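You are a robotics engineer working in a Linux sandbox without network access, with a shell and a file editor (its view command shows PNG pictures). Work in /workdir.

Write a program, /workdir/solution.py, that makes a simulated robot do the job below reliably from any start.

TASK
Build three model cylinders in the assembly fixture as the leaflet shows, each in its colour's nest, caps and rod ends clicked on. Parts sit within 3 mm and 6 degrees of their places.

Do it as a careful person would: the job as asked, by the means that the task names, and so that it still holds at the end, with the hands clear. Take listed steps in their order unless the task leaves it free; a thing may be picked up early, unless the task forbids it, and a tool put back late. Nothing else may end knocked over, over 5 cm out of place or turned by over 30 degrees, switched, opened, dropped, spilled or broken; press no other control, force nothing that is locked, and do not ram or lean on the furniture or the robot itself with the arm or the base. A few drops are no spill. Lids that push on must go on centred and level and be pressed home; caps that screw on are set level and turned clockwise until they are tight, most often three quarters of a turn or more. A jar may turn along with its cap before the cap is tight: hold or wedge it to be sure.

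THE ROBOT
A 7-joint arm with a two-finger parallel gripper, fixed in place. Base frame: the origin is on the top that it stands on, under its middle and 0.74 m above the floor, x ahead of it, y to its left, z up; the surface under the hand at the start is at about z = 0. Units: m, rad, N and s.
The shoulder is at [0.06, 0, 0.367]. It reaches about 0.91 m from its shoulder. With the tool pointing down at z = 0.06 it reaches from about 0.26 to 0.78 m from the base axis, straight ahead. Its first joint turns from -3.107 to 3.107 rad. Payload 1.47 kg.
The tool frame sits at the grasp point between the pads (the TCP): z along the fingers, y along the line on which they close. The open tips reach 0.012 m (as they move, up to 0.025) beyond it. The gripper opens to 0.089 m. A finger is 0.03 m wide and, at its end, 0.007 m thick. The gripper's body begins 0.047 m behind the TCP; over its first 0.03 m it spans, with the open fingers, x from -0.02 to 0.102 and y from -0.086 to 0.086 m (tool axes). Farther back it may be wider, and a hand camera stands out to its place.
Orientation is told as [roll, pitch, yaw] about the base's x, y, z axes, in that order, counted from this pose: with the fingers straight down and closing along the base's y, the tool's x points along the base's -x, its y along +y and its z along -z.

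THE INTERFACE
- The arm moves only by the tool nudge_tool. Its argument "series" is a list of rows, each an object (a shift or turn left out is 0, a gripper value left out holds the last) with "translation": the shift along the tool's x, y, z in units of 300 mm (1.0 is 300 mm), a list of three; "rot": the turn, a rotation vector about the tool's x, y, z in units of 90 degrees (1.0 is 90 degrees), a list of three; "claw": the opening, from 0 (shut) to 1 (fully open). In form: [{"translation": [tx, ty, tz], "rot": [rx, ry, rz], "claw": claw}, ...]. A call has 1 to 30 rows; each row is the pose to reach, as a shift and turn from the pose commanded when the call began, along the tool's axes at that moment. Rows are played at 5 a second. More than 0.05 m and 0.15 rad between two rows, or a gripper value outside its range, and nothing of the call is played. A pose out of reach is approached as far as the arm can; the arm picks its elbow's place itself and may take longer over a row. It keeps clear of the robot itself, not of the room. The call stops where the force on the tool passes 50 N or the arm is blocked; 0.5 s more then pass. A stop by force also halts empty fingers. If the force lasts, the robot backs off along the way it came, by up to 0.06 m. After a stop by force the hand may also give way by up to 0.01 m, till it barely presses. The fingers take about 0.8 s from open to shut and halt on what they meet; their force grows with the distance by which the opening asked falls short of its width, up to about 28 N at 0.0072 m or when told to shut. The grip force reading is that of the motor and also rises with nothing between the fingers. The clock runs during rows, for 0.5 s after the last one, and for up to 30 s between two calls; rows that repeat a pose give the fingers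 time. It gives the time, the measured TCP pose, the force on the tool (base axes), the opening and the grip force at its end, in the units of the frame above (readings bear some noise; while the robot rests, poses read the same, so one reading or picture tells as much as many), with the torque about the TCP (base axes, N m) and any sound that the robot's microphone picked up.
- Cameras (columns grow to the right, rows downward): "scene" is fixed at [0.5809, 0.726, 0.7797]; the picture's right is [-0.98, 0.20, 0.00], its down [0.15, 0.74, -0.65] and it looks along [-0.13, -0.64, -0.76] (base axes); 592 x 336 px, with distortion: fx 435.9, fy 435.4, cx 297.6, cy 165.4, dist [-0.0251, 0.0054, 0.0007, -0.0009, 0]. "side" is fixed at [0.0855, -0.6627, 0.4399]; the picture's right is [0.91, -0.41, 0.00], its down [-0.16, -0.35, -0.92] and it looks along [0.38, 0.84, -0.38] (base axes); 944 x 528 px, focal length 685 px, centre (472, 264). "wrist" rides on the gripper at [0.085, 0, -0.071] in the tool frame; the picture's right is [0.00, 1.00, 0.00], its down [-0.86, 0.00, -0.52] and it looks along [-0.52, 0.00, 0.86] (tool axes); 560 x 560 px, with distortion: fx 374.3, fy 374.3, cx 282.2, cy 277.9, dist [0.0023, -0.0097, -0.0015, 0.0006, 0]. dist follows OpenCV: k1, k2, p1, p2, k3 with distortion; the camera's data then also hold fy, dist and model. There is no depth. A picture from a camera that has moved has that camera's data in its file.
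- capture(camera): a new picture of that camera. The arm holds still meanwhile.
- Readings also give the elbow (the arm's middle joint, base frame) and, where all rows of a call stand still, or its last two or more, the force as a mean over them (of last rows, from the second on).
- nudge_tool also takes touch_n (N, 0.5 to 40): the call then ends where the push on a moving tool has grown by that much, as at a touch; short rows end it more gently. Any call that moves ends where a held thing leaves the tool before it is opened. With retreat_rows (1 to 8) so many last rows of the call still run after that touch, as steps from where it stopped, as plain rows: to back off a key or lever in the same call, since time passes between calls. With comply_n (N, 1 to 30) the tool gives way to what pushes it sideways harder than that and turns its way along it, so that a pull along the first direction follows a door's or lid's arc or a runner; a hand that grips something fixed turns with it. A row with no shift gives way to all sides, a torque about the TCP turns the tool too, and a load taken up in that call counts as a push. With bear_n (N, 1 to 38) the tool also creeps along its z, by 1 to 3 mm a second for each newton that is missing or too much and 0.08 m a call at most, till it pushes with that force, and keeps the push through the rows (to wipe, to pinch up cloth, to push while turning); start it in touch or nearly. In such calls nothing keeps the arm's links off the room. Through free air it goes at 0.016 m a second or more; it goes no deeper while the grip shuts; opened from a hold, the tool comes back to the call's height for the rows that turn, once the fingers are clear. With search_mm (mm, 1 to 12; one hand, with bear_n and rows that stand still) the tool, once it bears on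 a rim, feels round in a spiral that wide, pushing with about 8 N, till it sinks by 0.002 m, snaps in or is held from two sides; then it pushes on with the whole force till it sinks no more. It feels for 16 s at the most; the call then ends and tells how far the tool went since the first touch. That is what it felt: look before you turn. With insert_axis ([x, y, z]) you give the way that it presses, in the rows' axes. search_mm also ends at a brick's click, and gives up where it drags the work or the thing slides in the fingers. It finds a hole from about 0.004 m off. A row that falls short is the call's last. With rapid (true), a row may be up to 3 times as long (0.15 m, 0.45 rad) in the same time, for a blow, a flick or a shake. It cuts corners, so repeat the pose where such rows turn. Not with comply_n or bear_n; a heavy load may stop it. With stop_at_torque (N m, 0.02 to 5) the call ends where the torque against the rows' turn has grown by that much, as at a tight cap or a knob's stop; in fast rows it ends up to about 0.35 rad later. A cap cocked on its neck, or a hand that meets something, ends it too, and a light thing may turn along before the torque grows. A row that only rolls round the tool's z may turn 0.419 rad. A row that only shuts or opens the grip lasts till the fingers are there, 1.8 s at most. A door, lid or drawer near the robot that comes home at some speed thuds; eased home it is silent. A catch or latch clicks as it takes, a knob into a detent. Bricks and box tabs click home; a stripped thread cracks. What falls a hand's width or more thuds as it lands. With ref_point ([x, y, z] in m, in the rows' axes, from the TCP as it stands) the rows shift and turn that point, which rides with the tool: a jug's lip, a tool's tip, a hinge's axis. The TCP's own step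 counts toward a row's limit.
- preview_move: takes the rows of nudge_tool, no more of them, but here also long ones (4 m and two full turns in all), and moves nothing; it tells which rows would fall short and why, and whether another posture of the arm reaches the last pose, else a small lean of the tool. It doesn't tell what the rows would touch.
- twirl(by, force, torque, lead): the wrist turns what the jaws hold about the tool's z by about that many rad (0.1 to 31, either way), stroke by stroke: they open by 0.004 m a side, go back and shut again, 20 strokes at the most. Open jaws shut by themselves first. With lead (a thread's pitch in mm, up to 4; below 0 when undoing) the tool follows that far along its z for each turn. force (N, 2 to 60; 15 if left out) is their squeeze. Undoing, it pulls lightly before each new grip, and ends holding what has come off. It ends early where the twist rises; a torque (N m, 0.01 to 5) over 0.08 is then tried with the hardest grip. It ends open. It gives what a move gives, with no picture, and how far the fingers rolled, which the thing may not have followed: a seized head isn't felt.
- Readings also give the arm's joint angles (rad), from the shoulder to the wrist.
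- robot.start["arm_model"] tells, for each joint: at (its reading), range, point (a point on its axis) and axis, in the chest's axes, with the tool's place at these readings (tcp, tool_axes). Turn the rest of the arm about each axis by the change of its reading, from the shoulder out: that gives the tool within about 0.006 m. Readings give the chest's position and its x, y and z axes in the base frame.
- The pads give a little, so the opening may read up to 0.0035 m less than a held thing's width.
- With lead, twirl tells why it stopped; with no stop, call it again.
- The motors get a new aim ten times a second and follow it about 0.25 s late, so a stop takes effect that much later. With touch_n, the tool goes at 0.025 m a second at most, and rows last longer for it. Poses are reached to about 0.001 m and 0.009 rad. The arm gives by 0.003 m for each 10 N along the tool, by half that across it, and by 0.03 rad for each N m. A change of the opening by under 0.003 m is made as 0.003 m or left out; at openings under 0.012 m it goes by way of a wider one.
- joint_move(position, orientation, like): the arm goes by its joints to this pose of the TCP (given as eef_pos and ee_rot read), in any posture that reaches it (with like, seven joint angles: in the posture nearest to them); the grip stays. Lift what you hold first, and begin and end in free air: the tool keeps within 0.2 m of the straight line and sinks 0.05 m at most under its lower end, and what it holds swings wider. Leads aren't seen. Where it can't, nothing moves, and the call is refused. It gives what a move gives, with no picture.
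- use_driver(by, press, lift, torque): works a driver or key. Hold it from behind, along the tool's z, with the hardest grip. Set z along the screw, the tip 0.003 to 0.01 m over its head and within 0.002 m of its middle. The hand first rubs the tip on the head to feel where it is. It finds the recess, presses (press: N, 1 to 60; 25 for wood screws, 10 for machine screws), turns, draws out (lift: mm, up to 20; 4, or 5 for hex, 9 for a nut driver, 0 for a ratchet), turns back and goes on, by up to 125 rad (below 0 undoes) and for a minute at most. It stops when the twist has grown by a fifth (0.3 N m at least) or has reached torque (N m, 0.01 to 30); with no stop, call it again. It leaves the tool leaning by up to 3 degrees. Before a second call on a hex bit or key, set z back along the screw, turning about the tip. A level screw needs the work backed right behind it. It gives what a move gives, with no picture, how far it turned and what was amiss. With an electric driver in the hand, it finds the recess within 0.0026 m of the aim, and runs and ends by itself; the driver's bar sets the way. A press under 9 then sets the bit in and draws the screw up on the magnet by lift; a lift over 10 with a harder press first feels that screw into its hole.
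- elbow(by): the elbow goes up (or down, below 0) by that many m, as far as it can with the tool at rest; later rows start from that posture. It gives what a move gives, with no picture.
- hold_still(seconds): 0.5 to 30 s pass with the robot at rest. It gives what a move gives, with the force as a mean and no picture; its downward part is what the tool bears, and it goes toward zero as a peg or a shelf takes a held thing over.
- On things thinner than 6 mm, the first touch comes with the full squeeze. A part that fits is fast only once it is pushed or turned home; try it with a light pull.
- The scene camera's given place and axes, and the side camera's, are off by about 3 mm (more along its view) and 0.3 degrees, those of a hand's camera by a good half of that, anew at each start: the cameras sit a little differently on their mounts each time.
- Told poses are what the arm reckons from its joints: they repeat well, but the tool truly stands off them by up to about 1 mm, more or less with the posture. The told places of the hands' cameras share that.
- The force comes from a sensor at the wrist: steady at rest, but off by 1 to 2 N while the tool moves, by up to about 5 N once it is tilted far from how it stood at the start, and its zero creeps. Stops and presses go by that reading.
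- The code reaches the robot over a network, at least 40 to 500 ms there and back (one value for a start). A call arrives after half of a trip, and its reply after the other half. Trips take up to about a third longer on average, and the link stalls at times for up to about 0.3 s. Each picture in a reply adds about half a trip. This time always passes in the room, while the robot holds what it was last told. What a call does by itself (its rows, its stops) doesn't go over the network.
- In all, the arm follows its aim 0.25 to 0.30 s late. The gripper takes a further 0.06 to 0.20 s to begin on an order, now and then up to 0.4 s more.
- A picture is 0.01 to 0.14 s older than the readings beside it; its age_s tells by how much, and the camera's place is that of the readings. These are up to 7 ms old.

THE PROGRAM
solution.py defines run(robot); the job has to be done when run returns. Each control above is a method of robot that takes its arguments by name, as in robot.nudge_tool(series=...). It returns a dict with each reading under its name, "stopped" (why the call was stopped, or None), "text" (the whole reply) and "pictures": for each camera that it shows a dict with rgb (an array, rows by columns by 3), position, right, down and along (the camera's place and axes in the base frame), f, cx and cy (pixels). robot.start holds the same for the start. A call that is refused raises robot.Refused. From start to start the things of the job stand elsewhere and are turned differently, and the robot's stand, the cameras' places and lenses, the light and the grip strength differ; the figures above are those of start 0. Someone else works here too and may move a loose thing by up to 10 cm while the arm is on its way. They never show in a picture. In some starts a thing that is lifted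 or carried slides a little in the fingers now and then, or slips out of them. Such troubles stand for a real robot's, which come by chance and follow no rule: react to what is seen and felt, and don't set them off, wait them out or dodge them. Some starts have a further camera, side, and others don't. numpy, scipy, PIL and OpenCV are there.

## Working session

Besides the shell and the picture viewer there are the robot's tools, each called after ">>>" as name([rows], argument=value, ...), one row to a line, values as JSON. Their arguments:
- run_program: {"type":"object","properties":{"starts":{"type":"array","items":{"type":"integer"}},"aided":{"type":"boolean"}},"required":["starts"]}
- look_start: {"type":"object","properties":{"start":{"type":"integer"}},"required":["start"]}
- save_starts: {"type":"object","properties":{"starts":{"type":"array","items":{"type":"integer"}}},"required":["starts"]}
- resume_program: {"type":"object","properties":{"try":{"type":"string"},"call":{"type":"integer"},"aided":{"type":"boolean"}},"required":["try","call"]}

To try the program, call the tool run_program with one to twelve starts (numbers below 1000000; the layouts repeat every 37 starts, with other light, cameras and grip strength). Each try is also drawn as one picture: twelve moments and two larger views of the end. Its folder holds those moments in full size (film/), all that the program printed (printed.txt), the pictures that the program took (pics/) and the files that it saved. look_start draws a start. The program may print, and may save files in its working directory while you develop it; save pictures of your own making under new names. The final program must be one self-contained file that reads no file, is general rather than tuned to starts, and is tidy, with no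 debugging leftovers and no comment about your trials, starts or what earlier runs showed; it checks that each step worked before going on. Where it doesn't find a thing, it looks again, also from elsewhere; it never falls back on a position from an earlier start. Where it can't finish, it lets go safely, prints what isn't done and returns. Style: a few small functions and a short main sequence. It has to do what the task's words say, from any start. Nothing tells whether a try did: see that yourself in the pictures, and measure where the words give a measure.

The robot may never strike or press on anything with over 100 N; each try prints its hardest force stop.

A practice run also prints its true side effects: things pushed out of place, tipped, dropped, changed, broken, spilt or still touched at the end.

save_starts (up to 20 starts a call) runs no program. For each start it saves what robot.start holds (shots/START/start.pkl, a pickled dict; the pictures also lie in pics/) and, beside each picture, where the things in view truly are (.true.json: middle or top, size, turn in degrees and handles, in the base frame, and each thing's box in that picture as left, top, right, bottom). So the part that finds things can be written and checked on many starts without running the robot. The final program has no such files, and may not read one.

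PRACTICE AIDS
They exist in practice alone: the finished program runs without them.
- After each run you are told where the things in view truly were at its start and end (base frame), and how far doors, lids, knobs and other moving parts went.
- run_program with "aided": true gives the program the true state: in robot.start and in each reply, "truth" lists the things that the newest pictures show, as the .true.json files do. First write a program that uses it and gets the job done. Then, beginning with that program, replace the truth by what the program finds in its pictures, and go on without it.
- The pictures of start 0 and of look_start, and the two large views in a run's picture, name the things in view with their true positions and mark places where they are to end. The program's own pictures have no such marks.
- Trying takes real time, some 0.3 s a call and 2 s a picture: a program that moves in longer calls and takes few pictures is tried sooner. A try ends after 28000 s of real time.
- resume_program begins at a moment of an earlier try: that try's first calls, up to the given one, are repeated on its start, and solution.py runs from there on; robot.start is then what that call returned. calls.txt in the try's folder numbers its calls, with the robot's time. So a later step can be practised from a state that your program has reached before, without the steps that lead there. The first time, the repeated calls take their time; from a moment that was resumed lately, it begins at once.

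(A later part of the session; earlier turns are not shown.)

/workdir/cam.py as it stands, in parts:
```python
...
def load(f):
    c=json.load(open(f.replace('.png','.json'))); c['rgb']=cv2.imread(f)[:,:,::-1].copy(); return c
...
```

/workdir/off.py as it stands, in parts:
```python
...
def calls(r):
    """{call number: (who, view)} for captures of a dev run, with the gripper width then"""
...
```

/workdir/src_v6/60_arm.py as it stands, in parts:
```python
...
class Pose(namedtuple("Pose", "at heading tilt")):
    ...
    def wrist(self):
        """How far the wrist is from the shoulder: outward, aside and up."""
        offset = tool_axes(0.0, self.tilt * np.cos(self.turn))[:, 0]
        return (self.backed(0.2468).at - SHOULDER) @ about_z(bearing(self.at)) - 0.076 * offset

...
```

View /workdir/runs/040_start21/film.png

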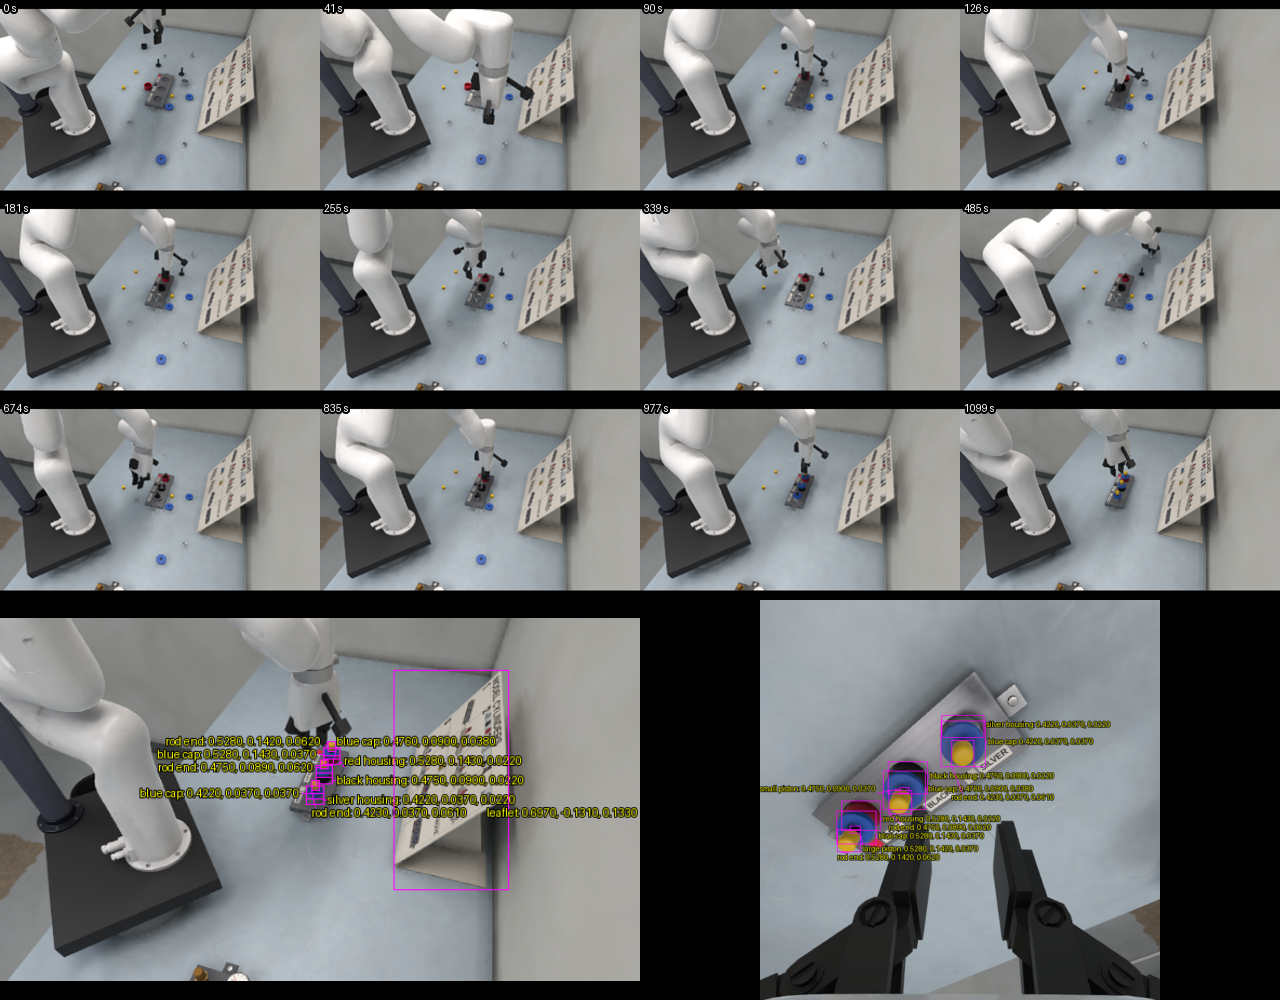

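View /workdir/runs/040_start22/film.png

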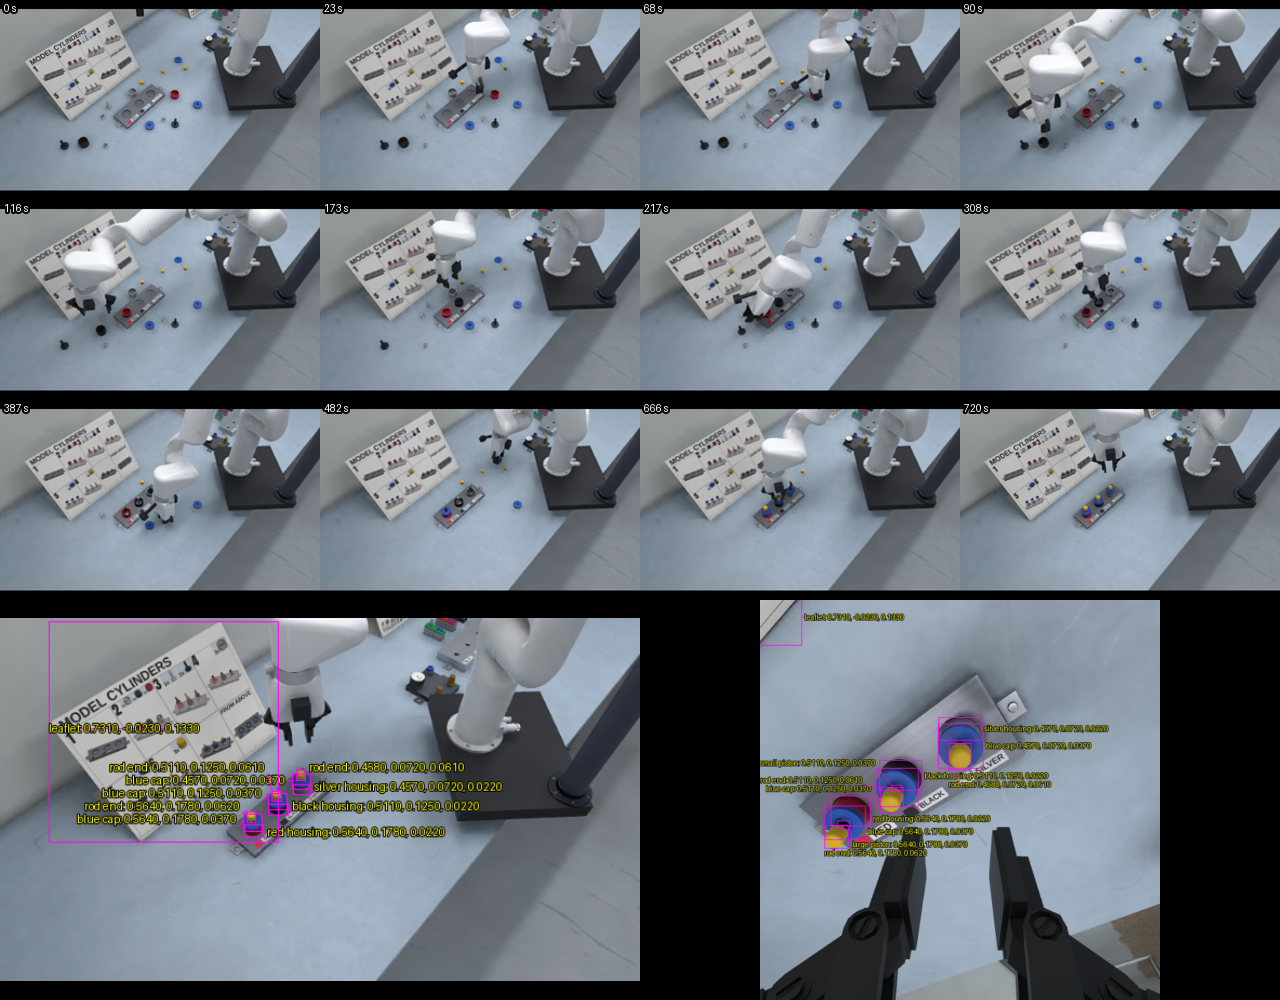

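```bash
cd /workdir && head -30 runs/040_start22/calls.txt | cut -c1-220; for r in runs/040*; do echo $r; grep -v "^$" $r/calls.txt | grep -io "stopped[^;]*\|heard: [a-z]*\|leant[^;]*" | sed 's/row [0-9]*/row N/' | cut -c1-70 | sort | uniq -c; done
```

```text
1 3.8 s joint_move
2 5.1 s nudge_tool
3 5.2 s capture
4 8.7 s nudge_tool
5 8.9 s capture
6 11.3 s nudge_tool
7 13.4 s nudge_tool
8 13.5 s capture
9 15.9 s nudge_tool
10 18.0 s nudge_tool
11 18.1 s capture
12 20.5 s nudge_tool
13 20.6 s capture
14 23.0 s nudge_tool
15 23.1 s capture
16 25.2 s nudge_tool
17 25.3 s capture
18 27.7 s nudge_tool
19 27.8 s capture
20 30.5 s nudge_tool
21 32.7 s nudge_tool
22 32.9 s capture
23 35.0 s nudge_tool
24 35.2 s capture
25 37.6 s nudge_tool
26 37.7 s capture
27 39.9 s nudge_tool
28 40.0 s capture
29 42.4 s nudge_tool
30 42.5 s capture
runs/040_start20
runs/040_start21
runs/040_start22
runs/040_start23
runs/040_start24
runs/040_start25
```

```bash
cd /workdir && ls runs/040_start21/pics | head -8; ls runs/040_start21/pics | wc -l; python3 - <<'E'
import json,glob,numpy as np
fs=sorted(f for f in glob.glob('runs/040_start21/pics/*wrist.json'))
print(json.load(open(fs[5])))
caps=[l.split() for l in open('runs/040_start21/calls.txt') if 'capture' in l]
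print(len(fs),len(caps))
for f,c in zip(fs[1:] if len(fs)>len(caps) else fs,caps):
    d=json.load(open(f)); p=np.array(d['position']); a=np.array(d['along'])
    if 150<float(c[1])<700: print(f[-14:-5],c[0],c[1],p.round(3),(p-a*p[2]/a[2])[:2].round(3))
E
```

```text
000_scene.json
000_scene.png
000_side.json
000_side.png
000_wrist.json
000_wrist.png
003_wrist.json
003_wrist.png
292
{'position': [0.5078, 0.1761, 0.181], 'right': [0.7886, -0.6149, -0.0007], 'down': [-0.5256, -0.6747, 0.5182], 'along': [-0.3192, -0.4083, -0.8552], 'f': 374.3, 'cx': 282.2, 'cy': 277.9, 'fy': 374.3, 'dist': [0.0023, -0.0097, -0.0015, 0.0006, 0], 'model': 'radial', 'age_s': 0.127}
144 143
121_wrist 100 159.7 [ 0.482 -0.025  0.181] [0.405 0.052]
124_wrist 102 162.6 [0.641 0.25  0.198] [0.534 0.304]
126_wrist 104 165.2 [0.637 0.331 0.199] [0.534 0.271]
138_wrist 114 184.2 [0.588 0.082 0.18 ] [0.511 0.159]
140_wrist 116 186.9 [0.612 0.152 0.18 ] [0.503 0.139]
144_wrist 119 191.9 [ 0.461 -0.026  0.191] [0.475 0.089]
147_wrist 122 197.2 [0.587 0.113 0.191] [0.475 0.088]
151_wrist 125 202.4 [0.416 0.188 0.191] [0.475 0.089]
155_wrist 128 217.6 [0.477 0.282 0.29 ] [0.381 0.216]
158_wrist 131 221.3 [0.561 0.384 0.289] [0.542 0.371]
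160_wrist 133 223.7 [0.701 0.207 0.29 ] [0.712 0.211]
162_wrist 135 225.9 [0.623 0.08  0.29 ] [0.554 0.069]
165_wrist 137 228.2 [ 0.527 -0.082  0.29 ] [ 0.393 -0.058]
167_wrist 139 230.4 [ 0.384 -0.279  0.29 ] [ 0.251 -0.165]
169_wrist 141 232.5 [ 0.358 -0.163  0.29 ] [ 0.073 -0.01 ]
171_wrist 143 235.1 [0.407 0.16  0.289] [0.195 0.064]
175_wrist 146 244.5 [ 0.456 -0.019  0.191] [0.469 0.096]
178_wrist 149 249.8 [0.58  0.122 0.191] [0.467 0.096]
182_wrist 152 255.0 [0.407 0.193 0.191] [0.468 0.095]
185_wrist 155 267.8 [0.548 0.093 0.191] [ 0.581 -0.017]
189_wrist 158 273.0 [ 0.696 -0.022  0.191] [ 0.58  -0.017]
193_wrist 162 279.7 [ 0.54  -0.125  0.19 ] [ 0.58  -0.018]
196_wrist 164 291.8 [ 0.311 -0.124  0.191] [ 0.354 -0.017]
199_wrist 167 297.1 [ 0.47  -0.024  0.191] [ 0.355 -0.017]
202_wrist 170 302.3 [0.324 0.094 0.19 ] [ 0.354 -0.017]
205_wrist 172 314.9 [0.506 0.296 0.192] [0.581 0.21 ]
209_wrist 176 321.4 [0.688 0.252 0.191] [0.582 0.209]
213_wrist 180 328.0 [0.587 0.093 0.19 ] [0.581 0.209]
216_wrist 182 339.3 [0.388 0.098 0.191] [0.354 0.209]
219_wrist 185 344.5 [0.449 0.276 0.191] [0.354 0.209]
222_wrist 188 349.8 [0.261 0.276 0.19 ] [0.354 0.209]
225_wrist 190 361.9 [0.642 0.198 0.191] [0.693 0.096]
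228_wrist 193 367.1 [0.808 0.113 0.191] [0.694 0.096]
232_wrist 197 373.8 [ 0.673 -0.018  0.19 ] [0.694 0.096]
235_wrist 199 385.6 [ 0.399 -0.223  0.19 ] [ 0.467 -0.131]
238_wrist 202 390.8 [ 0.578 -0.166  0.191] [ 0.467 -0.131]
241_wrist 205 396.1 [ 0.465 -0.015  0.191] [ 0.468 -0.13 ]
245_wrist 208 409.6 [0.291 0.258 0.259] [0.132 0.082]
247_wrist 210 411.4 [0.36  0.159 0.26 ] [0.14  0.042]
249_wrist 212 413.3 [0.403 0.046 0.26 ] [0.169 0.014]
253_wrist 215 430.4 [0.372 0.384 0.191] [0.468 0.321]
256_wrist 218 435.6 [0.558 0.393 0.191] [0.467 0.322]
260_wrist 222 442.2 [0.507 0.213 0.19 ] [0.468 0.322]
264_wrist 225 459.2 [0.669 0.231 0.26 ] [0.657 0.227]
266_wrist 227 460.9 [0.638 0.294 0.259] [0.627 0.288]
268_wrist 229 462.5 [0.606 0.355 0.26 ] [0.597 0.35 ]
270_wrist 231 477.0 [0.774 0.262 0.267] [0.751 0.252]
272_wrist 233 478.3 [0.794 0.271 0.222] [0.775 0.263]
283_wrist 243 501.0 [0.677 0.116 0.191] [0.673 0.231]
286_wrist 246 506.3 [0.781 0.27  0.191] [0.672 0.23 ]
291_wrist 250 512.7 [0.599 0.319 0.191] [0.673 0.23 ]
295_wrist 254 530.8 [0.742 0.181 0.199] [0.645 0.249]
297_wrist 256 533.5 [0.752 0.262 0.197] [0.64  0.217]
306_wrist 264 549.7 [0.473 0.039 0.19 ] [0.47  0.154]
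309_wrist 267 554.9 [0.578 0.194 0.191] [0.47  0.154]
312_wrist 270 560.2 [0.396 0.243 0.191] [0.469 0.154]
315_wrist 272 571.7 [0.482 0.282 0.199] [0.46  0.164]
317_wrist 274 574.4 [0.545 0.23  0.198] [0.433 0.185]
327_wrist 284 593.5 [0.536 0.029 0.181] [0.458 0.106]
329_wrist 286 596.1 [0.56  0.099 0.18 ] [0.451 0.086]
331_wrist 288 598.8 [0.702 0.095 0.198] [0.613 0.176]
333_wrist 290 601.5 [0.721 0.174 0.199] [0.604 0.143]
344_wrist 300 621.6 [ 0.482 -0.023  0.18 ] [0.404 0.052]
346_wrist 302 624.3 [0.506 0.045 0.181] [0.398 0.033]
349_wrist 305 626.6 [ 0.389 -0.042  0.192] [ 0.174 -0.014]
351_wrist 307 627.9 [ 0.375 -0.04   0.145] [ 0.213 -0.018]
361_wrist 316 642.0 [ 0.357 -0.164  0.259] [ 0.14  -0.043]
363_wrist 318 644.0 [ 0.39  -0.041  0.26 ] [ 0.132 -0.01 ]
365_wrist 320 646.1 [0.387 0.086 0.26 ] [0.148 0.023]
368_wrist 323 654.6 [0.334 0.041 0.192] [0.121 0.013]
370_wrist 325 655.9 [0.32  0.039 0.145] [0.158 0.018]
383_wrist 337 679.6 [ 0.332 -0.026  0.191] [0.333 0.089]
386_wrist 340 684.9 [0.443 0.125 0.191] [0.333 0.089]
389_wrist 343 690.1 [0.265 0.181 0.191] [0.333 0.089]
391_wrist 345 698.8 [0.358 0.17  0.172] [0.327 0.07 ]
```

```bash
cd /workdir && cat off.py t36.py; cat src/20_view.py src/30_fixture.py
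```

```text
"""offline helpers: exec the program's source, load the views of a run"""
import glob,re,json,numpy as np,cv2
from cam import load
from tr import things
from mont import mont
exec(''.join(open(f).read() for f in sorted(glob.glob('/workdir/src/[0-9]*.py'))))
def dbg(*a): pass
def cal(r):
    for f in ('log.txt','printed.txt'):
        try: t=open(r+'/'+f).read()
        except FileNotFoundError: continue
        m=re.search(r'CAL (\[.*?\]) (\[.*?\])',t)
        if m: return Frame(*json.loads(m[1])),np.array(json.loads(m[2]))
def run_survey(r,n=8):
    fr,mount=cal(r)
    return fr,[View(load(f),mount,OPEN) for f in sorted(glob.glob(r+'/pics/*wrist.png'))[-n:]]
RUNS=sorted(glob.glob('runs/009*')+glob.glob('runs/010*'),key=lambda r:int(r.split('start')[1]))
def num(r): return int(r.split('start')[1])%37
def bgr(v): return np.clip(v.rgb,0,255).astype(np.uint8)[:,:,::-1].copy()
def dots(im,v,P,col=(0,255,0),r=0):
    for u in v.project(np.asarray(P)): cv2.circle(im,tuple(np.round(u).astype(int).tolist()),r,col,-1)
def calls(r):
    """{call number: (who, view)} for captures of a dev run, with the gripper width then"""
    fr,mount=cal(r); w=OPEN; out={}
    for l in open(r+'/log.txt'):
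        m=re.search(r' w([0-9.]+) g',l)
        if m: w=float(m[1])
        m=re.match(r'(\d+) capture #\d+ (\S+)',l)
        if m: out[int(m[1])]=(m[2],w)
    return out
def view(r,n):
    C=calls(r); F=sorted(glob.glob(r+"/pics/*wrist.png"),key=lambda f:int(f.split("/")[-1].split("_")[0]))[-len(C):]
    return View(load(F[list(C).index(n)]),cal(r)[1],C[n][1])
def zoom(v,at,part=None,half=0.04,size=360,txt='',mask=True):
    c=np.array(at); u=v.project(c); h=half*374/np.linalg.norm(v.eye-c); k=size/2/h
    im=bgr(v)
    if mask: im[v.free==0]=im[v.free==0]//2+np.array([0,0,50],np.uint8)
    im=cv2.warpAffine(im,np.array([[1/k,0,u[0]-h],[0,1/k,u[1]-h]]),(size,size),flags=cv2.INTER_CUBIC|cv2.WARP_INVERSE_MAP)
    if part:
        P,T=outline(part,v.eye); f,n,w=v.edges(P,T,2.5); px=v.project(P); ms=abs(((f-px)*n).sum(1))
        for p,m_,w_ in zip((px-u+h)*k,ms,w): cv2.circle(im,tuple(np.round(p).astype(int).tolist()),1,(0,255,0) if m_<1.2 and w_>0.5 else (0,255,255) if m_<1.2 and w_>0.1 else (0,0,255),-1)
    cv2.putText(im,txt,(2,14),0,0.5,(255,255,0)); return im
def sheet(ims,n=5,f='pics/l.png'):
    ims=list(ims)
    while len(ims)%n: ims.append(0*ims[0])
    cv2.imwrite(f,np.vstack([np.hstack(ims[i:i+n]) for i in range(0,len(ims),n)]))
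"""initial survey of runs against truth"""
from off import *
import sys
NM={'short spring':'spring','blue cap':'cap'}
for R in sorted(sum([glob.glob('runs/'+a+'*') for a in sys.argv[1:]],[])):
    fr,mount=cal(R); C=calls(R); V=[view(R,k) for k in [k for k in C if 'survey' in C[k][0]][:8]]
    B=Bench(fr); B.leaflet=fit_leaflet(V,fr); B.note(V)
    try: T=[t for t in things(num(R)) if t['name'] not in('leaflet',) and NM.get(t['name'],t['name']) in KINDS]
    except Exception: T=[]
    out=[]
    for t in T:
        nm=NM.get(t['name'],t['name']); c=np.array(t['centre']); m=[p for p in B.parts if p.name==nm and np.linalg.norm((p.at-c)[:2])<0.004]
        if not m or m[0].score<0.4:
            g=Part.upright(nm,at_height(c,0)); vs=[v for v in V if v.shows(g.points,.7)]; p,f=fit_part(vs,g); ap=[appearance(v,p) for v in vs]
            out.append((nm,c[:2].tolist(),m and round(float(m[0].score),2),'fits',f.round(2).tolist(),'plain',[round(float(a[1]),2) for a in ap],'shade',[round(float(a[0][1]),2) for a in ap]))
    extra=[(p.name,p.at[:2].round(3).tolist(),round(float(p.score),2)) for p in B.parts if not any(NM.get(t['name'],t['name'])==p.name and np.linalg.norm((p.at-t['centre'])[:2])<.004 for t in T)]
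    print(R[5:],len(T),len(B.parts),out,'EXTRA' if extra else '',extra)


# ---------------------------------------------------------------- pictures

class View:
    """A hand camera picture with its camera; `mount` corrects the told place and axes."""

    def __init__(self, picture, mount, width):
        self.rgb = np.asarray(picture["rgb"], np.float32)
        axes = np.array([picture["right"], picture["down"], picture["along"]])
        self.told = np.array(picture["position"], float), Rotation.from_matrix(axes).as_matrix()
        self.focal = np.array([picture["f"], picture.get("fy", picture["f"])])
        self.centre = np.array([picture["cx"], picture["cy"]])
        self.dist = np.array(picture.get("dist", np.zeros(5)), float)
        self.remount(mount)
        self.bench = np.median(self.rgb, (0, 1)) + 5
        self.free = np.zeros(self.rgb.shape[:2], np.uint8)
        self.free[2:-25, 2:-2] = 1
        self.tool = self.told[1].T @ CAMERA_AXES
        self.tcp = self.told[0] - self.tool @ CAMERA
        for box in finger_boxes(width):
            self.hide(self.tcp + box_points(box, 0.01) @ self.tool.T, 6)

    def remount(self, mount):
        position, axes = self.told
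        self.eye = position + axes.T @ mount[:3]
        self.axes = Rotation.from_rotvec(mount[3:]).as_matrix() @ axes

    def project(self, points):
        q = (points - self.eye) @ self.axes.T
        xy = np.clip(q[..., :2] / np.maximum(q[..., 2:], 1e-3), -1.5, 1.5)
        x, y, r2 = xy[..., 0], xy[..., 1], (xy ** 2).sum(-1)
        k1, k2, p1, p2 = self.dist[:4]
        gain = 1 + r2 * (k1 + r2 * k2)
        return np.stack([x * gain + 2 * p1 * x * y + p2 * (r2 + 2 * x * x),
                         y * gain + 2 * p2 * x * y + p1 * (r2 + 2 * y * y)], -1) * self.focal + self.centre

    def on_plane(self, pixel, z):
        ray = np.append((np.asarray(pixel) - self.centre) / self.focal, 1) @ self.axes
        return self.eye + ray * (z - self.eye[2]) / min(ray[2], -1e-3)

    def sample(self, pixels, image=None):
        image = self.rgb if image is None else image
        grid = pixels.reshape(-1, pixels.shape[-2], 2).astype(np.float32)
        return cv2.remap(image, grid, None, cv2.INTER_LINEAR).reshape(pixels.shape[:-1] + image.shape[2:])

    def colours(self, points):
        return self.sample(self.project(points))

    def sees(self, points):
        return self.sample(self.project(points), self.free) > 0

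    def shows(self, points, share=1.0):
        return self.sees(points).mean() >= share and np.linalg.norm(points[0] - self.eye) < 0.55

    def hide(self, points, margin=3):
        """Mask the convex hull of those points that are in or near the field of view."""
        q = (points - self.eye) @ self.axes.T
        points = points[abs(q[:, :2]).max(1) < 1.5 * q[:, 2]]
        if len(points):
            hull = cv2.convexHull(self.project(points).astype(np.int32))
            cv2.fillConvexPoly(self.free, hull, 0)
            cv2.polylines(self.free, [hull], True, 0, 2 * margin)

    def edges(self, points, tangents, reach):
        """The strongest edge within `reach` pixels of each point: its pixel, normal and weight."""
        pixels = self.project(points)
        course = unit(self.project(points + 1e-4 * tangents) - pixels)
        normal = course[:, ::-1] * [1, -1]
        steps = np.arange(-reach - 1.5, reach + 1.6, 0.5)
        lines = pixels[:, None] + steps[:, None] * normal[:, None]
        left, middle, right = (self.sample(lines + side * course[:, None]) for side in (-1.5, 0, 1.5))
        profile, steps = (left + middle + right) / 3, steps[2:-2]
        slope = (np.linalg.norm(profile[:, 4:] - profile[:, :-4], axis=2)
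                 - np.linalg.norm(left - right, axis=2)[:, 2:-2])
        best = 1 + np.argmax((slope * np.exp(-0.5 * (steps / reach) ** 2))[:, 1:-1], 1)
        a, b, c = (slope[np.arange(len(best)), best + k] for k in (-1, 0, 1))
        offset = steps[best] + np.clip(0.25 * (a - c) / np.minimum(a - 2 * b + c, -1e-3), -0.5, 0.5)
        found = pixels + offset[:, None] * normal
        free = (self.sample(pixels, self.free) > 0) & (self.sample(found, self.free) > 0)
        return found, normal, np.clip((b - 2) / 12, 0, 1) * free


def reddish(rgb):
    return rgb[..., 0] > 1.45 * rgb[..., 1:].max(-1) + 10


# ---------------------------------------------------------------- finding the fixture

def label_edges():
    points, tangents = [], []
    for box in SWATCHES + LABELS:
        corners = box_points(box)[[0, 1, 3, 2, 0]]
        for a, b in zip(corners, corners[1:]):
            share = np.linspace(0.12, 0.88, int(np.linalg.norm(b - a) / 0.0025))[:, None]
            points.append(a + share * (b - a))
            tangents.append(unit(b - a) + 0 * share)
    return np.vstack(points), np.vstack(tangents)


def fit_fixture(views, frame, mount, reaches):
    """Fit the fixture's place and the camera's mount to the label edges; also the share that agrees."""
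    points, tangents = label_edges()
    leeway = np.repeat([0.002, 0.003], 3) * (1 if len(views) > 2 else 0.01)

    def misses(x, matches):
        model = Frame(*x[:3]).to_base(points)
        for view, (found, normal, _) in zip(views, matches):
            view.remount(x[3:])
            yield ((view.project(model) - found) * normal).sum(1)

    def cost(x, matches):
        return np.concatenate([m * w for m, (_, _, w) in zip(misses(x, matches), matches)]
                              + [(x[3:] - mount) / leeway])

    x = np.r_[frame, mount]
    for reach in reaches:
        frame = Frame(*x[:3])
        matches = [v.edges(frame.to_base(points), tangents @ about_z(frame.yaw).T, reach) for v in views]
        x = least_squares(cost, x, args=(matches,), loss="cauchy", f_scale=reach / 3, x_scale=0.001).x
    agree = np.mean([(abs(m) < 0.8) * w for m, (_, _, w) in zip(misses(x, matches), matches)])
    return Frame(*x[:3]), x[3:], agree


def spot_fixture(view):
    """The fixture's frame, from its red swatch and the row of labels; None if it isn't in view."""
    strip = box_points(((-0.115, -0.05, TOP), (0.115, -0.028, TOP)), 0.003)
    strip = strip[np.all([box_distance(strip, box) > 0.001 for box in SWATCHES], 0)]
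    white = np.any([box_distance(strip, box) < 1e-6 for box in LABELS], 0)
    pattern, yaws = unit(white - white.mean()), np.radians(np.arange(0, 360, 2))
    _, _, stats, centres = cv2.connectedComponentsWithStats((reddish(view.rgb) * view.free).astype(np.uint8))
    guesses = []
    for centre, swatch in itertools.product(centres[1:][stats[1:, 4] > 15], SWATCHES):
        anchor, middle = view.on_plane(centre, TOP), np.mean(swatch, 0)
        frames = [Frame(*(anchor - about_z(yaw) @ middle)[:2], yaw) for yaw in yaws]
        grey = view.colours(np.array([f.to_base(strip) for f in frames])).mean(-1)
        likeness = unit(grey - grey.mean(1, keepdims=True)) @ pattern
        guesses.append((likeness.max(), frames[likeness.argmax()]))
    fits = [fit_fixture([view], frame, np.zeros(6), (3, 2, 2)) for _, frame in sorted(guesses)[-4:]]
    frame, _, agree = max(fits, key=lambda fit: fit[2], default=(None, None, 0))
    return frame if agree > 0.78 else None
```

```bash
cd /workdir && cat src/40_parts.py src/45_fallen.py src/50_bench.py
```

```text
def fit_leaflet(views, fixture):
    """The leaflet's frame: its paper is warmer in colour than the bench all along its border."""
    share = np.linspace(0.05, 0.95, 20)[:, None]
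    left, top_left, _, right, top_right, _ = LEAFLET
    border = np.vstack([left + share * (right - left), left + share / 2 * (top_left - left),
                        right + share / 2 * (top_right - right)])
    inward = np.repeat([unit(top_left - left), [1, 0, 0], [-1, 0, 0]], len(share), 0)

    def contrast(place, gap):
        sides = fixture.to_base(Frame(*place).to_base(border + gap * np.array([inward, -inward])))
        total = 0
        for view in views:
            warmth = np.log(view.colours(sides) + 1) @ [1, 0, -1]
            total += np.sum(np.clip(warmth[0] - warmth[1], -0.12, 0.12) * view.sees(sides).all(0))
        return total

    place = np.array([0.0, 0.22, 0.0])
    for share_of_range, gap in ((1.0, 0.01), (0.4, 0.004), (0.15, 0.002)):
        for sweep in ([0, 0.1, 0], [0.2, 0, 0], [0, 0, 0.12]):
            tries = place + np.outer(np.linspace(-1, 1, 41) * share_of_range, sweep)
            scores = np.array([contrast(p, gap) for p in tries])
            place = tries[scores >= scores.max() - 0.03 * np.ptp(scores)].mean(0)
    return Frame(*fixture.to_base(place)[:2], fixture.yaw + place[2])


# ---------------------------------------------------------------- finding parts

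def outline(part, eye):
    """The edges of a part that show from `eye`, and their tangents."""
    axes = along(part.axis)
    eye = (eye - part.at) @ axes
    pieces, distance, side = [], np.hypot(*eye[:2]), np.arctan2(eye[1], eye[0])
    for radius, bottom, top in part.solid:
        pieces += [circle(radius, z, int(24 + 2000 * radius)) for z in {bottom, top}]
        if distance > radius:
            rise = np.arange(bottom + 0.001, top, 0.002 * np.linalg.norm(eye) / distance)[:, None] * UP
            pieces += [(rise + radius * flat(side + sign * np.arccos(radius / distance)), UP + 0 * rise)
                       for sign in (-1, 1)]
    points, tangents = (np.vstack(column) for column in zip(*pieces))
    rays, hidden = eye - points, np.zeros(len(points), bool)
    nearest = -(points * rays)[:, :2].sum(1) / (rays[:, :2] ** 2).sum(1)
    for radius, bottom, top in part.solid:
        first, last = np.sort(([bottom + 1e-5, top - 1e-5] - points[:, 2:]) / rays[:, 2:]).T
        closest = points + rays * np.clip(nearest, np.maximum(first, 0), last)[:, None]
        hidden |= (top > bottom) & (last > 0) & (np.hypot(*closest.T[:2]) < radius - 5e-5)
    return part.at + points[~hidden] @ axes.T, tangents[~hidden] @ axes.T


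def match_outline(view, part, reach):
    """For each point of the outline: how it moves as the part shifts and tips, how far its edge is, and a
    weight. These distances and `reach` count in tolerances: 1.2 pixels, or 0.8 mm if that is more."""
    points, tangents = outline(part, view.eye)
    tolerance = max(1.2, 0.0008 * view.focal[0] / np.linalg.norm(view.eye - part.at))
    found, normal, weight = view.edges(points, tangents, reach * tolerance)
    pixels, normal = view.project(points), normal / tolerance
    moves = list(np.eye(3)) + [np.cross(e, points - part.middle) / part.height for e in along(part.axis).T[:2]]
    slopes = [((view.project(points + 1e-4 * move) - pixels) * normal).sum(1) / 1e-4 for move in moves]
    shown = max(view.sees(points).sum(), 0.7 * len(points))
    return np.transpose(slopes), ((found - pixels) * normal).sum(1), weight / shown


def fit_part(views, part, reaches=(3, 2), loose=False):
    """Shift a part level, or move it freely if `loose`, till its outline fits; also each view's score up to 1."""
    free = np.r_[1, 1, [loose] * 3]
    for reach in reaches:
        matches = [match_outline(view, part, reach) for view in views]
        slopes, misses, weights = (np.concatenate(column) for column in zip(*matches))
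        slopes, move = slopes * free, np.zeros(5)
        for scale in np.maximum(reach / 2.0 ** np.arange(5), 0.8):
            trust = weights / weights.max(initial=1e-9) / (1 + ((misses - slopes @ move) / scale) ** 2)
            move = np.linalg.solve(slopes.T * trust @ slopes + 1e5 * np.eye(5), slopes.T @ (trust * misses))
        tipped = part.placed(part.middle + move[:3], unit(along(part.axis) @ [move[4], -move[3], part.height]))
        part = tipped if loose else part._replace(at=part.at + move[:3])
    return part, np.array([weight @ (abs(miss - slope @ move) < 1) for slope, miss, weight in matches])


def structure(image, blur):
    """The picture's gradients as squared complex numbers, so that their sign doesn't count."""
    image = cv2.GaussianBlur(image, (0, 0), blur)
    return ((cv2.Sobel(image, -1, 1, 0) + 1j * cv2.Sobel(image, -1, 0, 1)) ** 2).sum(-1)


def edge_field(image, free):
    """The picture's edges as complex numbers: twice the normal's angle, and a strength up to 1."""
    field = structure(image, 0.8)
    return field * free / (abs(field) + 40 ** 2)


def rims(view):
    """Yield nameless standing parts wherever the picture, redrawn as from straight above, shows a solid's
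    top rim or any turn of a spring."""
    step = view.eye[2] / 330
    middle = view.on_plane(view.centre, 0.0)
    middle = view.eye + (middle - view.eye) * min(1.0, 2 * view.eye[2] / np.linalg.norm(middle - view.eye))
    x, y = np.meshgrid(*[np.arange(-320, 320) * step] * 2)
    pixels = view.project(np.dstack([middle[0] + x, middle[1] + y, 0 * x]))
    field = edge_field(view.sample(pixels), view.sample(pixels, view.free))
    for solid in {kind.solid for kind in KINDS.values()}:
        radius, _, top = solid[0]
        gain = view.eye[2] / (view.eye[2] - top)
        size = int(radius * gain / step) + 3
        u, v = np.meshgrid(*[np.arange(-size, size + 1)] * 2)
        rim = np.exp(-(np.hypot(u, v) - radius * gain / step) ** 2)
        kernel = rim / rim.sum() * np.exp(2j * np.arctan2(v, u))
        score = sum(cv2.filter2D(np.float32(f(field)), -1, f(kernel)) for f in (np.real, np.imag))
        peaks = (score > 0.27) & (score == cv2.dilate(score, np.ones((size, size))))
        for spot in np.c_[middle[0] + x[peaks], middle[1] + y[peaks]]:
            for z in (0.0, top / 2, top) if solid == COIL else (top,):
                yield Part(None, solid, at_height(spot + (view.eye[:2] - spot) * z / view.eye[2], 0.0), UP, 0.0)


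def appearance(view, part):
    """The colour of a standing part's top in parts of the bench's, and the share of plain bench around it."""
    radius, _, top = part.solid[0]
    lean = top / 2 * np.linalg.norm((view.eye - part.at)[:2]) / view.eye[2]
    face = np.vstack([circle(share * radius, top)[0] for share in (0.6, 0.75, 0.9)]) + part.at
    ring = np.vstack([circle(radius + lean + gap, top / 2)[0] for gap in (0.003, 0.007, 0.011)]) + part.at
    face, ring = face[view.sees(face)], ring[view.sees(ring)]
    if min(len(face), len(ring)) < 20:
        return np.ones(3), 0.0
    around = view.colours(ring) + 5
    light, slopes = np.log(around.mean(1)), np.c_[ring[:, :2], np.ones(len(ring))]
    uneven = light - slopes @ np.linalg.lstsq(slopes, light, rcond=None)[0]
    even, tinted = abs(uneven - np.median(uneven)) < 0.18, np.ptp(np.log(around / view.bench), axis=1) > 0.13
    return np.median(view.colours(face) + 5, 0) / np.median(around, 0), np.mean(even & ~tinted)


def hue(colour):
    red, green, blue = colour
    return "red" if red > 1.6 * green else "yellow" if red > 1.6 * blue else "blue" if blue > 1.4 * red else "grey"


def identify(views, guess):
    """The part that stands here with this shape, by all the views that show the place; else None."""
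    views = [view for view in views if view.shows(guess.points, 0.7)]
    if not views:
        return None
    part, fits = fit_part(views, guess)
    colours, plain = zip(*(appearance(view, part) for view in views))
    colour, score = np.median(colours, 0), np.mean(fits * plain) * (1 if len(views) > 1 else 0.85)
    for name, kind in KINDS.items():
        if (kind.solid, kind.hue) == (part.solid, hue(colour)) and kind.shade[0] < colour[1] < kind.shade[1]:
            return part._replace(name=name, score=score) if score > 0.25 else None
    return None


# ---------------------------------------------------------------- finding a part that lies anyhow

def drawn(view, part):
    """A part's outline in the picture: well-spaced pixels, and normals in the form that edge_field gives."""
    points, tangents = outline(part, view.eye)
    pixels = view.project(points)
    normals = (unit(view.project(points + 1e-4 * tangents) - pixels) @ [1j, -1]) ** 2
    _, spaced = np.unique(np.rint(pixels / 2.5) @ [1, 1j], return_index=True)
    return pixels[spaced], normals[spaced]


def blurred(view, sigma):
    """The picture's sharp edges, thinned to their middle and then spread by `sigma`."""
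    fine, coarse = (structure(view.rgb, blur) for blur in (0.8, 2.0))
    crest = np.maximum(np.sqrt(abs(fine)) - np.sqrt(abs(coarse)), 0) ** 2
    field = np.exp(1j * np.angle(fine)) * view.free * crest / (crest + 8 ** 2)
    return cv2.GaussianBlur(np.float32(np.dstack([field.real, field.imag])), (0, 0), sigma)


def agreement(view, field, guesses, middles):
    """How well the picture's edges run along each guess's outline if it is moved to each of `middles`."""
    centre = view.project(guesses[0].middle)
    step = 0.0022 * view.focal[0] / ((guesses[0].middle - view.eye) @ view.axes[2])
    kernels = np.zeros((len(guesses), 27, 27), np.complex64)
    for kernel, guess in zip(kernels, guesses):
        pixels, normals = drawn(view, guess)
        column, row = np.clip(np.rint((pixels - centre) / step).astype(int) + 13, 0, 26).T
        np.add.at(kernel, (row, column), normals / len(pixels))
    cells, index = np.unique(np.rint((view.project(middles) - centre) / step) @ [1, 1j], return_inverse=True)
    window = np.dstack(np.meshgrid(*[np.arange(-13, 14)] * 2)).reshape(-1, 2)
    anchors = np.float32(centre + step * np.c_[cells.real, cells.imag])
    patches = view.sample(anchors[:, None] + np.float32(step * window), field)
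    return (patches.reshape(len(cells), -1) @ kernels.view(np.float32).reshape(len(guesses), -1).T)[index]


def rough_poses(views, part, spot):
    """Yield the likeliest distinct poses of a part in each square around the spot."""
    fields, axes = [blurred(view, 2.0) for view in views], directions(max(120, int(6500 * part.height)))
    cell = box_points(((-0.026, -0.026, -0.02), (0.026, 0.026, 0.03)), 0.0025)
    for square in at_height(spot, 0.025) + box_points(((-0.081, -0.081, 0), (0.081, 0.081, 0)), 0.055):
        guesses = [part.placed(square, axis) for axis in axes]
        scores = sum(agreement(view, field, guesses, square + cell) for view, field in zip(views, fields))
        scores *= cell[:, 2:] + [guess.points[:, 2].min() for guess in guesses] > -0.003
        for _ in range(5):
            i, k = np.unravel_index(scores.argmax(), scores.shape)
            yield guesses[k]._replace(at=guesses[k].at + cell[i], score=scores[i, k])
            scores[np.ix_(np.linalg.norm(cell - cell[i], axis=1) < 0.012, abs(axes @ axes[k]) > 0.94)] = 0


def body_hue(views, part):
    radius, bottom, top = part.solid[0]
    body = part._replace(solid=[(0.6 * radius, (bottom + top) / 2, (bottom + top) / 2)]).points
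    return hue(np.median([view.colours(body) / view.bench for view in views], (0, 1)))


def evidence(views, fields, part):
    """How well the edges bear out a part, up to 1; the more of its outline shows, the more it counts."""
    met, count = 0.0, 0.0
    for view, field in zip(views, fields):
        pixels, normals = drawn(view, part)
        met += (view.sample(pixels, field) @ [1, 1j] * normals.conj()).real.sum()
        count += 2500 * part.solid[0][0] + np.where(view.sample(pixels, view.free), 1, 0.4).sum()
    return met / count + uprightness(views, part)


def uprightness(views, part):
    """What speaks for a part being this way up, besides its edges. A cap has more of them upside down."""
    odds = {"spring": 0.0, "cap": -0.03}.get(part.name, 0.02) * part.axis[2]
    return odds + (hollowness(views, part) if part.name == "rod end" else 0.0)


def hollowness(views, part):
    """Above 0 if a part's foot shows and has a dark hole, below 0 if it shows and has none."""
    rings = [part._replace(solid=[(radius, 0, 0)]).points for radius in (0.002, 0.0072)]
    shades = [np.divide(*(np.median(view.colours(ring)) + 5 for ring in rings))
              for view in views if unit(part.at - view.eye) @ part.axis > 0.3]
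    return np.clip(0.85 - np.array(shades), -0.1, 0.1).sum() / len(views)


def locate(views, name, spot):
    """The best match for a part near the spot, whichever way it lies; None if nothing is like it."""
    model = Part(name, FINE.get(name, KINDS[name].solid), spot, UP, 0.0)
    rough = sorted(rough_poses(views, model, spot), key=lambda guess: -guess.score)
    found, fields = [], [blurred(view, 0.7) for view in views]
    for guess in [guess for guess in rough if body_hue(views, guess) == KINDS[name].hue][:20]:
        for sign in (1, -1):
            part, _ = fit_part(views, guess.placed(guess.middle, sign * guess.axis), (5, 4, 3, 3, 2, 2), True)
            if part.points[:, 2].min() > -0.003:
                found.append(settled(part._replace(score=evidence(views, fields, part))))
    dbg("located", [(p.middle.round(4).tolist(), round(np.degrees(np.arccos(p.axis[2]))), round(float(p.score), 2)) for p in sorted(found, key=lambda p: -p.score)[:30 if "LOG" not in globals() else 4]])
    return max(found, key=lambda part: part.score, default=None)


def settled(part):
    """A spring has no wrong way up, and what is about on its end on the bench stands there."""
    if part.name == "spring" and part.axis[2] < 0:
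        part = part.placed(part.middle, -part.axis)
    if part.axis[2] > 0.93 and part.at[2] < 0.003:
        return Part.upright(part.name, at_height(part.middle, 0.0))._replace(score=part.score)
    if part.axis[2] < -0.97 and part.at[2] < part.height + 0.003:
        return part._replace(at=at_height(part.middle, part.height), axis=-UP)
    return part


# ---------------------------------------------------------------- what is known of the bench

class Bench:
    """The fixture, the leaflet, the loose parts and what has been built so far."""

    def __init__(self, fixture):
        self.fixture, self.leaflet, self.parts, self.missed = fixture, None, [], []
        self.nests = [fixture.to_base([x, 0, 0]) for x in NEST_X]
        self.built = [[] for _ in NEST_X]

    def assemblies(self):
        """The points of what stands in each nest."""
        return [np.vstack([part.points for part in parts]) for parts in self.built if parts]

    def things(self, but=None):
        """Points on the fixture and on all parts."""
        return np.vstack([self.fixture.to_base(box_points(((*a[:2], b[2]), b), 0.004)) for a, b in FIXTURE]
                         + [part.points for part in self.parts if not (but and same(part, but))]
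                         + self.assemblies())

    def easel(self):
        """Points on the leaflet and on the floor of its easel."""
        left, top, _, right = LEAFLET[:4]
        shares = box_points(((0, 0, 0), (1, 1, 0)), 0.03)
        paper = left + shares[:, :1] * (right - left) + shares[:, 1:2] * (top - left)
        return self.leaflet.to_base(np.vstack([paper, box_points((left, LEAFLET[5]), 0.015)]))

    def obstacles(self, but=None):
        """Points on everything that the hand has to keep off."""
        wall = self.leaflet.to_base(box_points(((-0.7, 0.2, 0), (0.7, 0.2, 0.4)), 0.03))
        plate = box_points((np.subtract(PLATE[0], 0.008), np.add(PLATE[1], 0.008)), 0.015)
        column = [circle(0.09, z)[0] for z in np.arange(0, 0.4, 0.03)]
        return np.vstack([self.things(but), self.easel(), wall, plate] + column)

    def mask(self, view):
        """Hide all that isn't open bench from a view, and measure the bench's colour in it."""
        fixture = [self.fixture.to_base(box_points(box, 0.02)) for box in FIXTURE]
        for points in fixture + self.assemblies() + [self.easel(), box_points(PLATE, 0.02)]:
            view.hide(points, 2)
        spots = self.fixture.to_base(box_points(WORK_AREA, 0.01))
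        if view.sees(spots).sum() > 50:
            view.bench = np.median(view.colours(spots)[view.sees(spots)], 0) + 5

    def mask_known(self, view, marks):
        """Hide the known loose parts and the edges of what is built from a view; the fixture's too if `marks`."""
        hidden = [self.easel(), box_points(PLATE, 0.02)] + [part.points for part in self.parts if part.score > 0.4]
        edges = [outline(part, view.eye)[0] for part in itertools.chain(*self.built)]
        if marks:
            rim = self.fixture.to_base(box_points(FIXTURE[0])[[1, 3, 7, 5, 1]])
            edges += [np.linspace(a, b, 200) for a, b in zip(rim, rim[1:])]
            hidden += [self.fixture.to_base(box_points(box)) for box in SWATCHES + LABELS + TABS]
        for points in hidden:
            view.hide(points, 2)
        for pixel in itertools.chain(*map(view.project, edges)):
            cv2.circle(view.free, np.rint(pixel).astype(int), 3, 0, -1)

    def spots(self, tilt):
        """Places on the bench that the tool reaches with ease, both upright and with this tilt."""
        grid = self.fixture.to_base(box_points(((-0.38, -0.24, 0), (0.38, 0.18, 0)), 0.02))
        nearest, farthest = np.interp(tilt, [0, 0.6], [0.28, 0.45]), np.interp(tilt, [-0.6, 0], [0.52, 0.66])
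        return [spot for spot in grid if nearest < span(spot) < farthest]

    def has_room(self, at, radius):
        local = self.fixture.from_base(at)
        return (box_distance(local, WORK_AREA) < 0.11
                and min(box_distance(local, box) for box in FIXTURE) > radius - 0.004)

    def note(self, views):
        """Take in the parts that these pictures show and drop those that they show to be gone."""
        for view in views:
            self.mask(view)
        guesses = [identify([view], guess) for view in views for guess in rims(view)
                   if self.has_room(guess.at, guess.solid[0][0])]
        standing, parts = [p for p in self.parts if p.stands], [p for p in self.parts if not p.stands]
        kept = [old for old in standing if not is_gone(old, views)]
        ranked = [(old.score + 0.15, old) for old in kept]
        for part in filter(None, (identify(views, guess) for guess in guesses + standing if guess)):
            confirmed = any(same(old, part) for old in kept)
            ranked.append((part.score + 0.35 * confirmed, part))
        for _, part in sorted(ranked, key=lambda entry: -entry[0]):
            if not any(rules_out(other, part) for other in parts):
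                parts.append(part)
        self.parts = parts

    def named(self, name):
        """The parts of this name, the best seen first; beyond the work area they have to be very like one."""
        parts = [part for part in self.parts if part.name == name
                 and (part.score > 0.45 or box_distance(self.fixture.from_base(part.at), WORK_AREA) < 0.02)]
        return sorted(parts, key=lambda part: -part.score)

    def around(self, place, reach):
        """The loose parts within `reach` of a place, the nearest first."""
        near = [part for part in self.parts if apart(part.middle, place) < reach]
        return sorted(near, key=lambda part: apart(part.middle, place))

    def misses(self, heading):
        """How often the fingers, closing about this way, have been blocked at the part now in work."""
        return sum(abs(np.sin(heading - missed)) < 0.4 for missed in self.missed)

    def forget(self, part):
        self.parts = [other for other in self.parts if not same(other, part)]

    def doubt(self, name, place):
        """Forget the part that was at this place, and what was only half seen next to it."""
        for part in self.around(place, 0.04):
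            if part.score < 0.4 or part.name == name and apart(part.middle, place) < 0.02:
                self.forget(part)


def overlap(a, b):
    return apart(a.middle, b.middle) < a.solid[0][0] + b.solid[0][0] - 0.002


def same(a, b):
    return a.name == b.name and overlap(a, b)


def rules_out(part, other):
    """Two parts can't stand in one place, but a fallen one may lean on another that was well seen."""
    return overlap(part, other) and (part.stands or other.name == part.name or other.score < 0.4)


def is_gone(part, views):
    return any(view.shows(part.points) and fit_part([view], part)[1][0] < 0.2 for view in views)
```

>>> save_starts(starts=[20,21,22,23,24,25])

```text
shots/20: start.pkl, pics/000_scene.true.json, pics/000_wrist.true.json, pics/000_side.true.json
shots/21: start.pkl, pics/000_scene.true.json, pics/000_wrist.true.json, pics/000_side.true.json
shots/22: start.pkl, pics/000_scene.true.json, pics/000_wrist.true.json, pics/000_side.true.json
shots/23: start.pkl, pics/000_scene.true.json, pics/000_wrist.true.json, pics/000_side.true.json
shots/24: start.pkl, pics/000_scene.true.json, pics/000_wrist.true.json, pics/000_side.true.json
shots/25: start.pkl, pics/000_scene.true.json, pics/000_wrist.true.json, pics/000_side.true.json
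```

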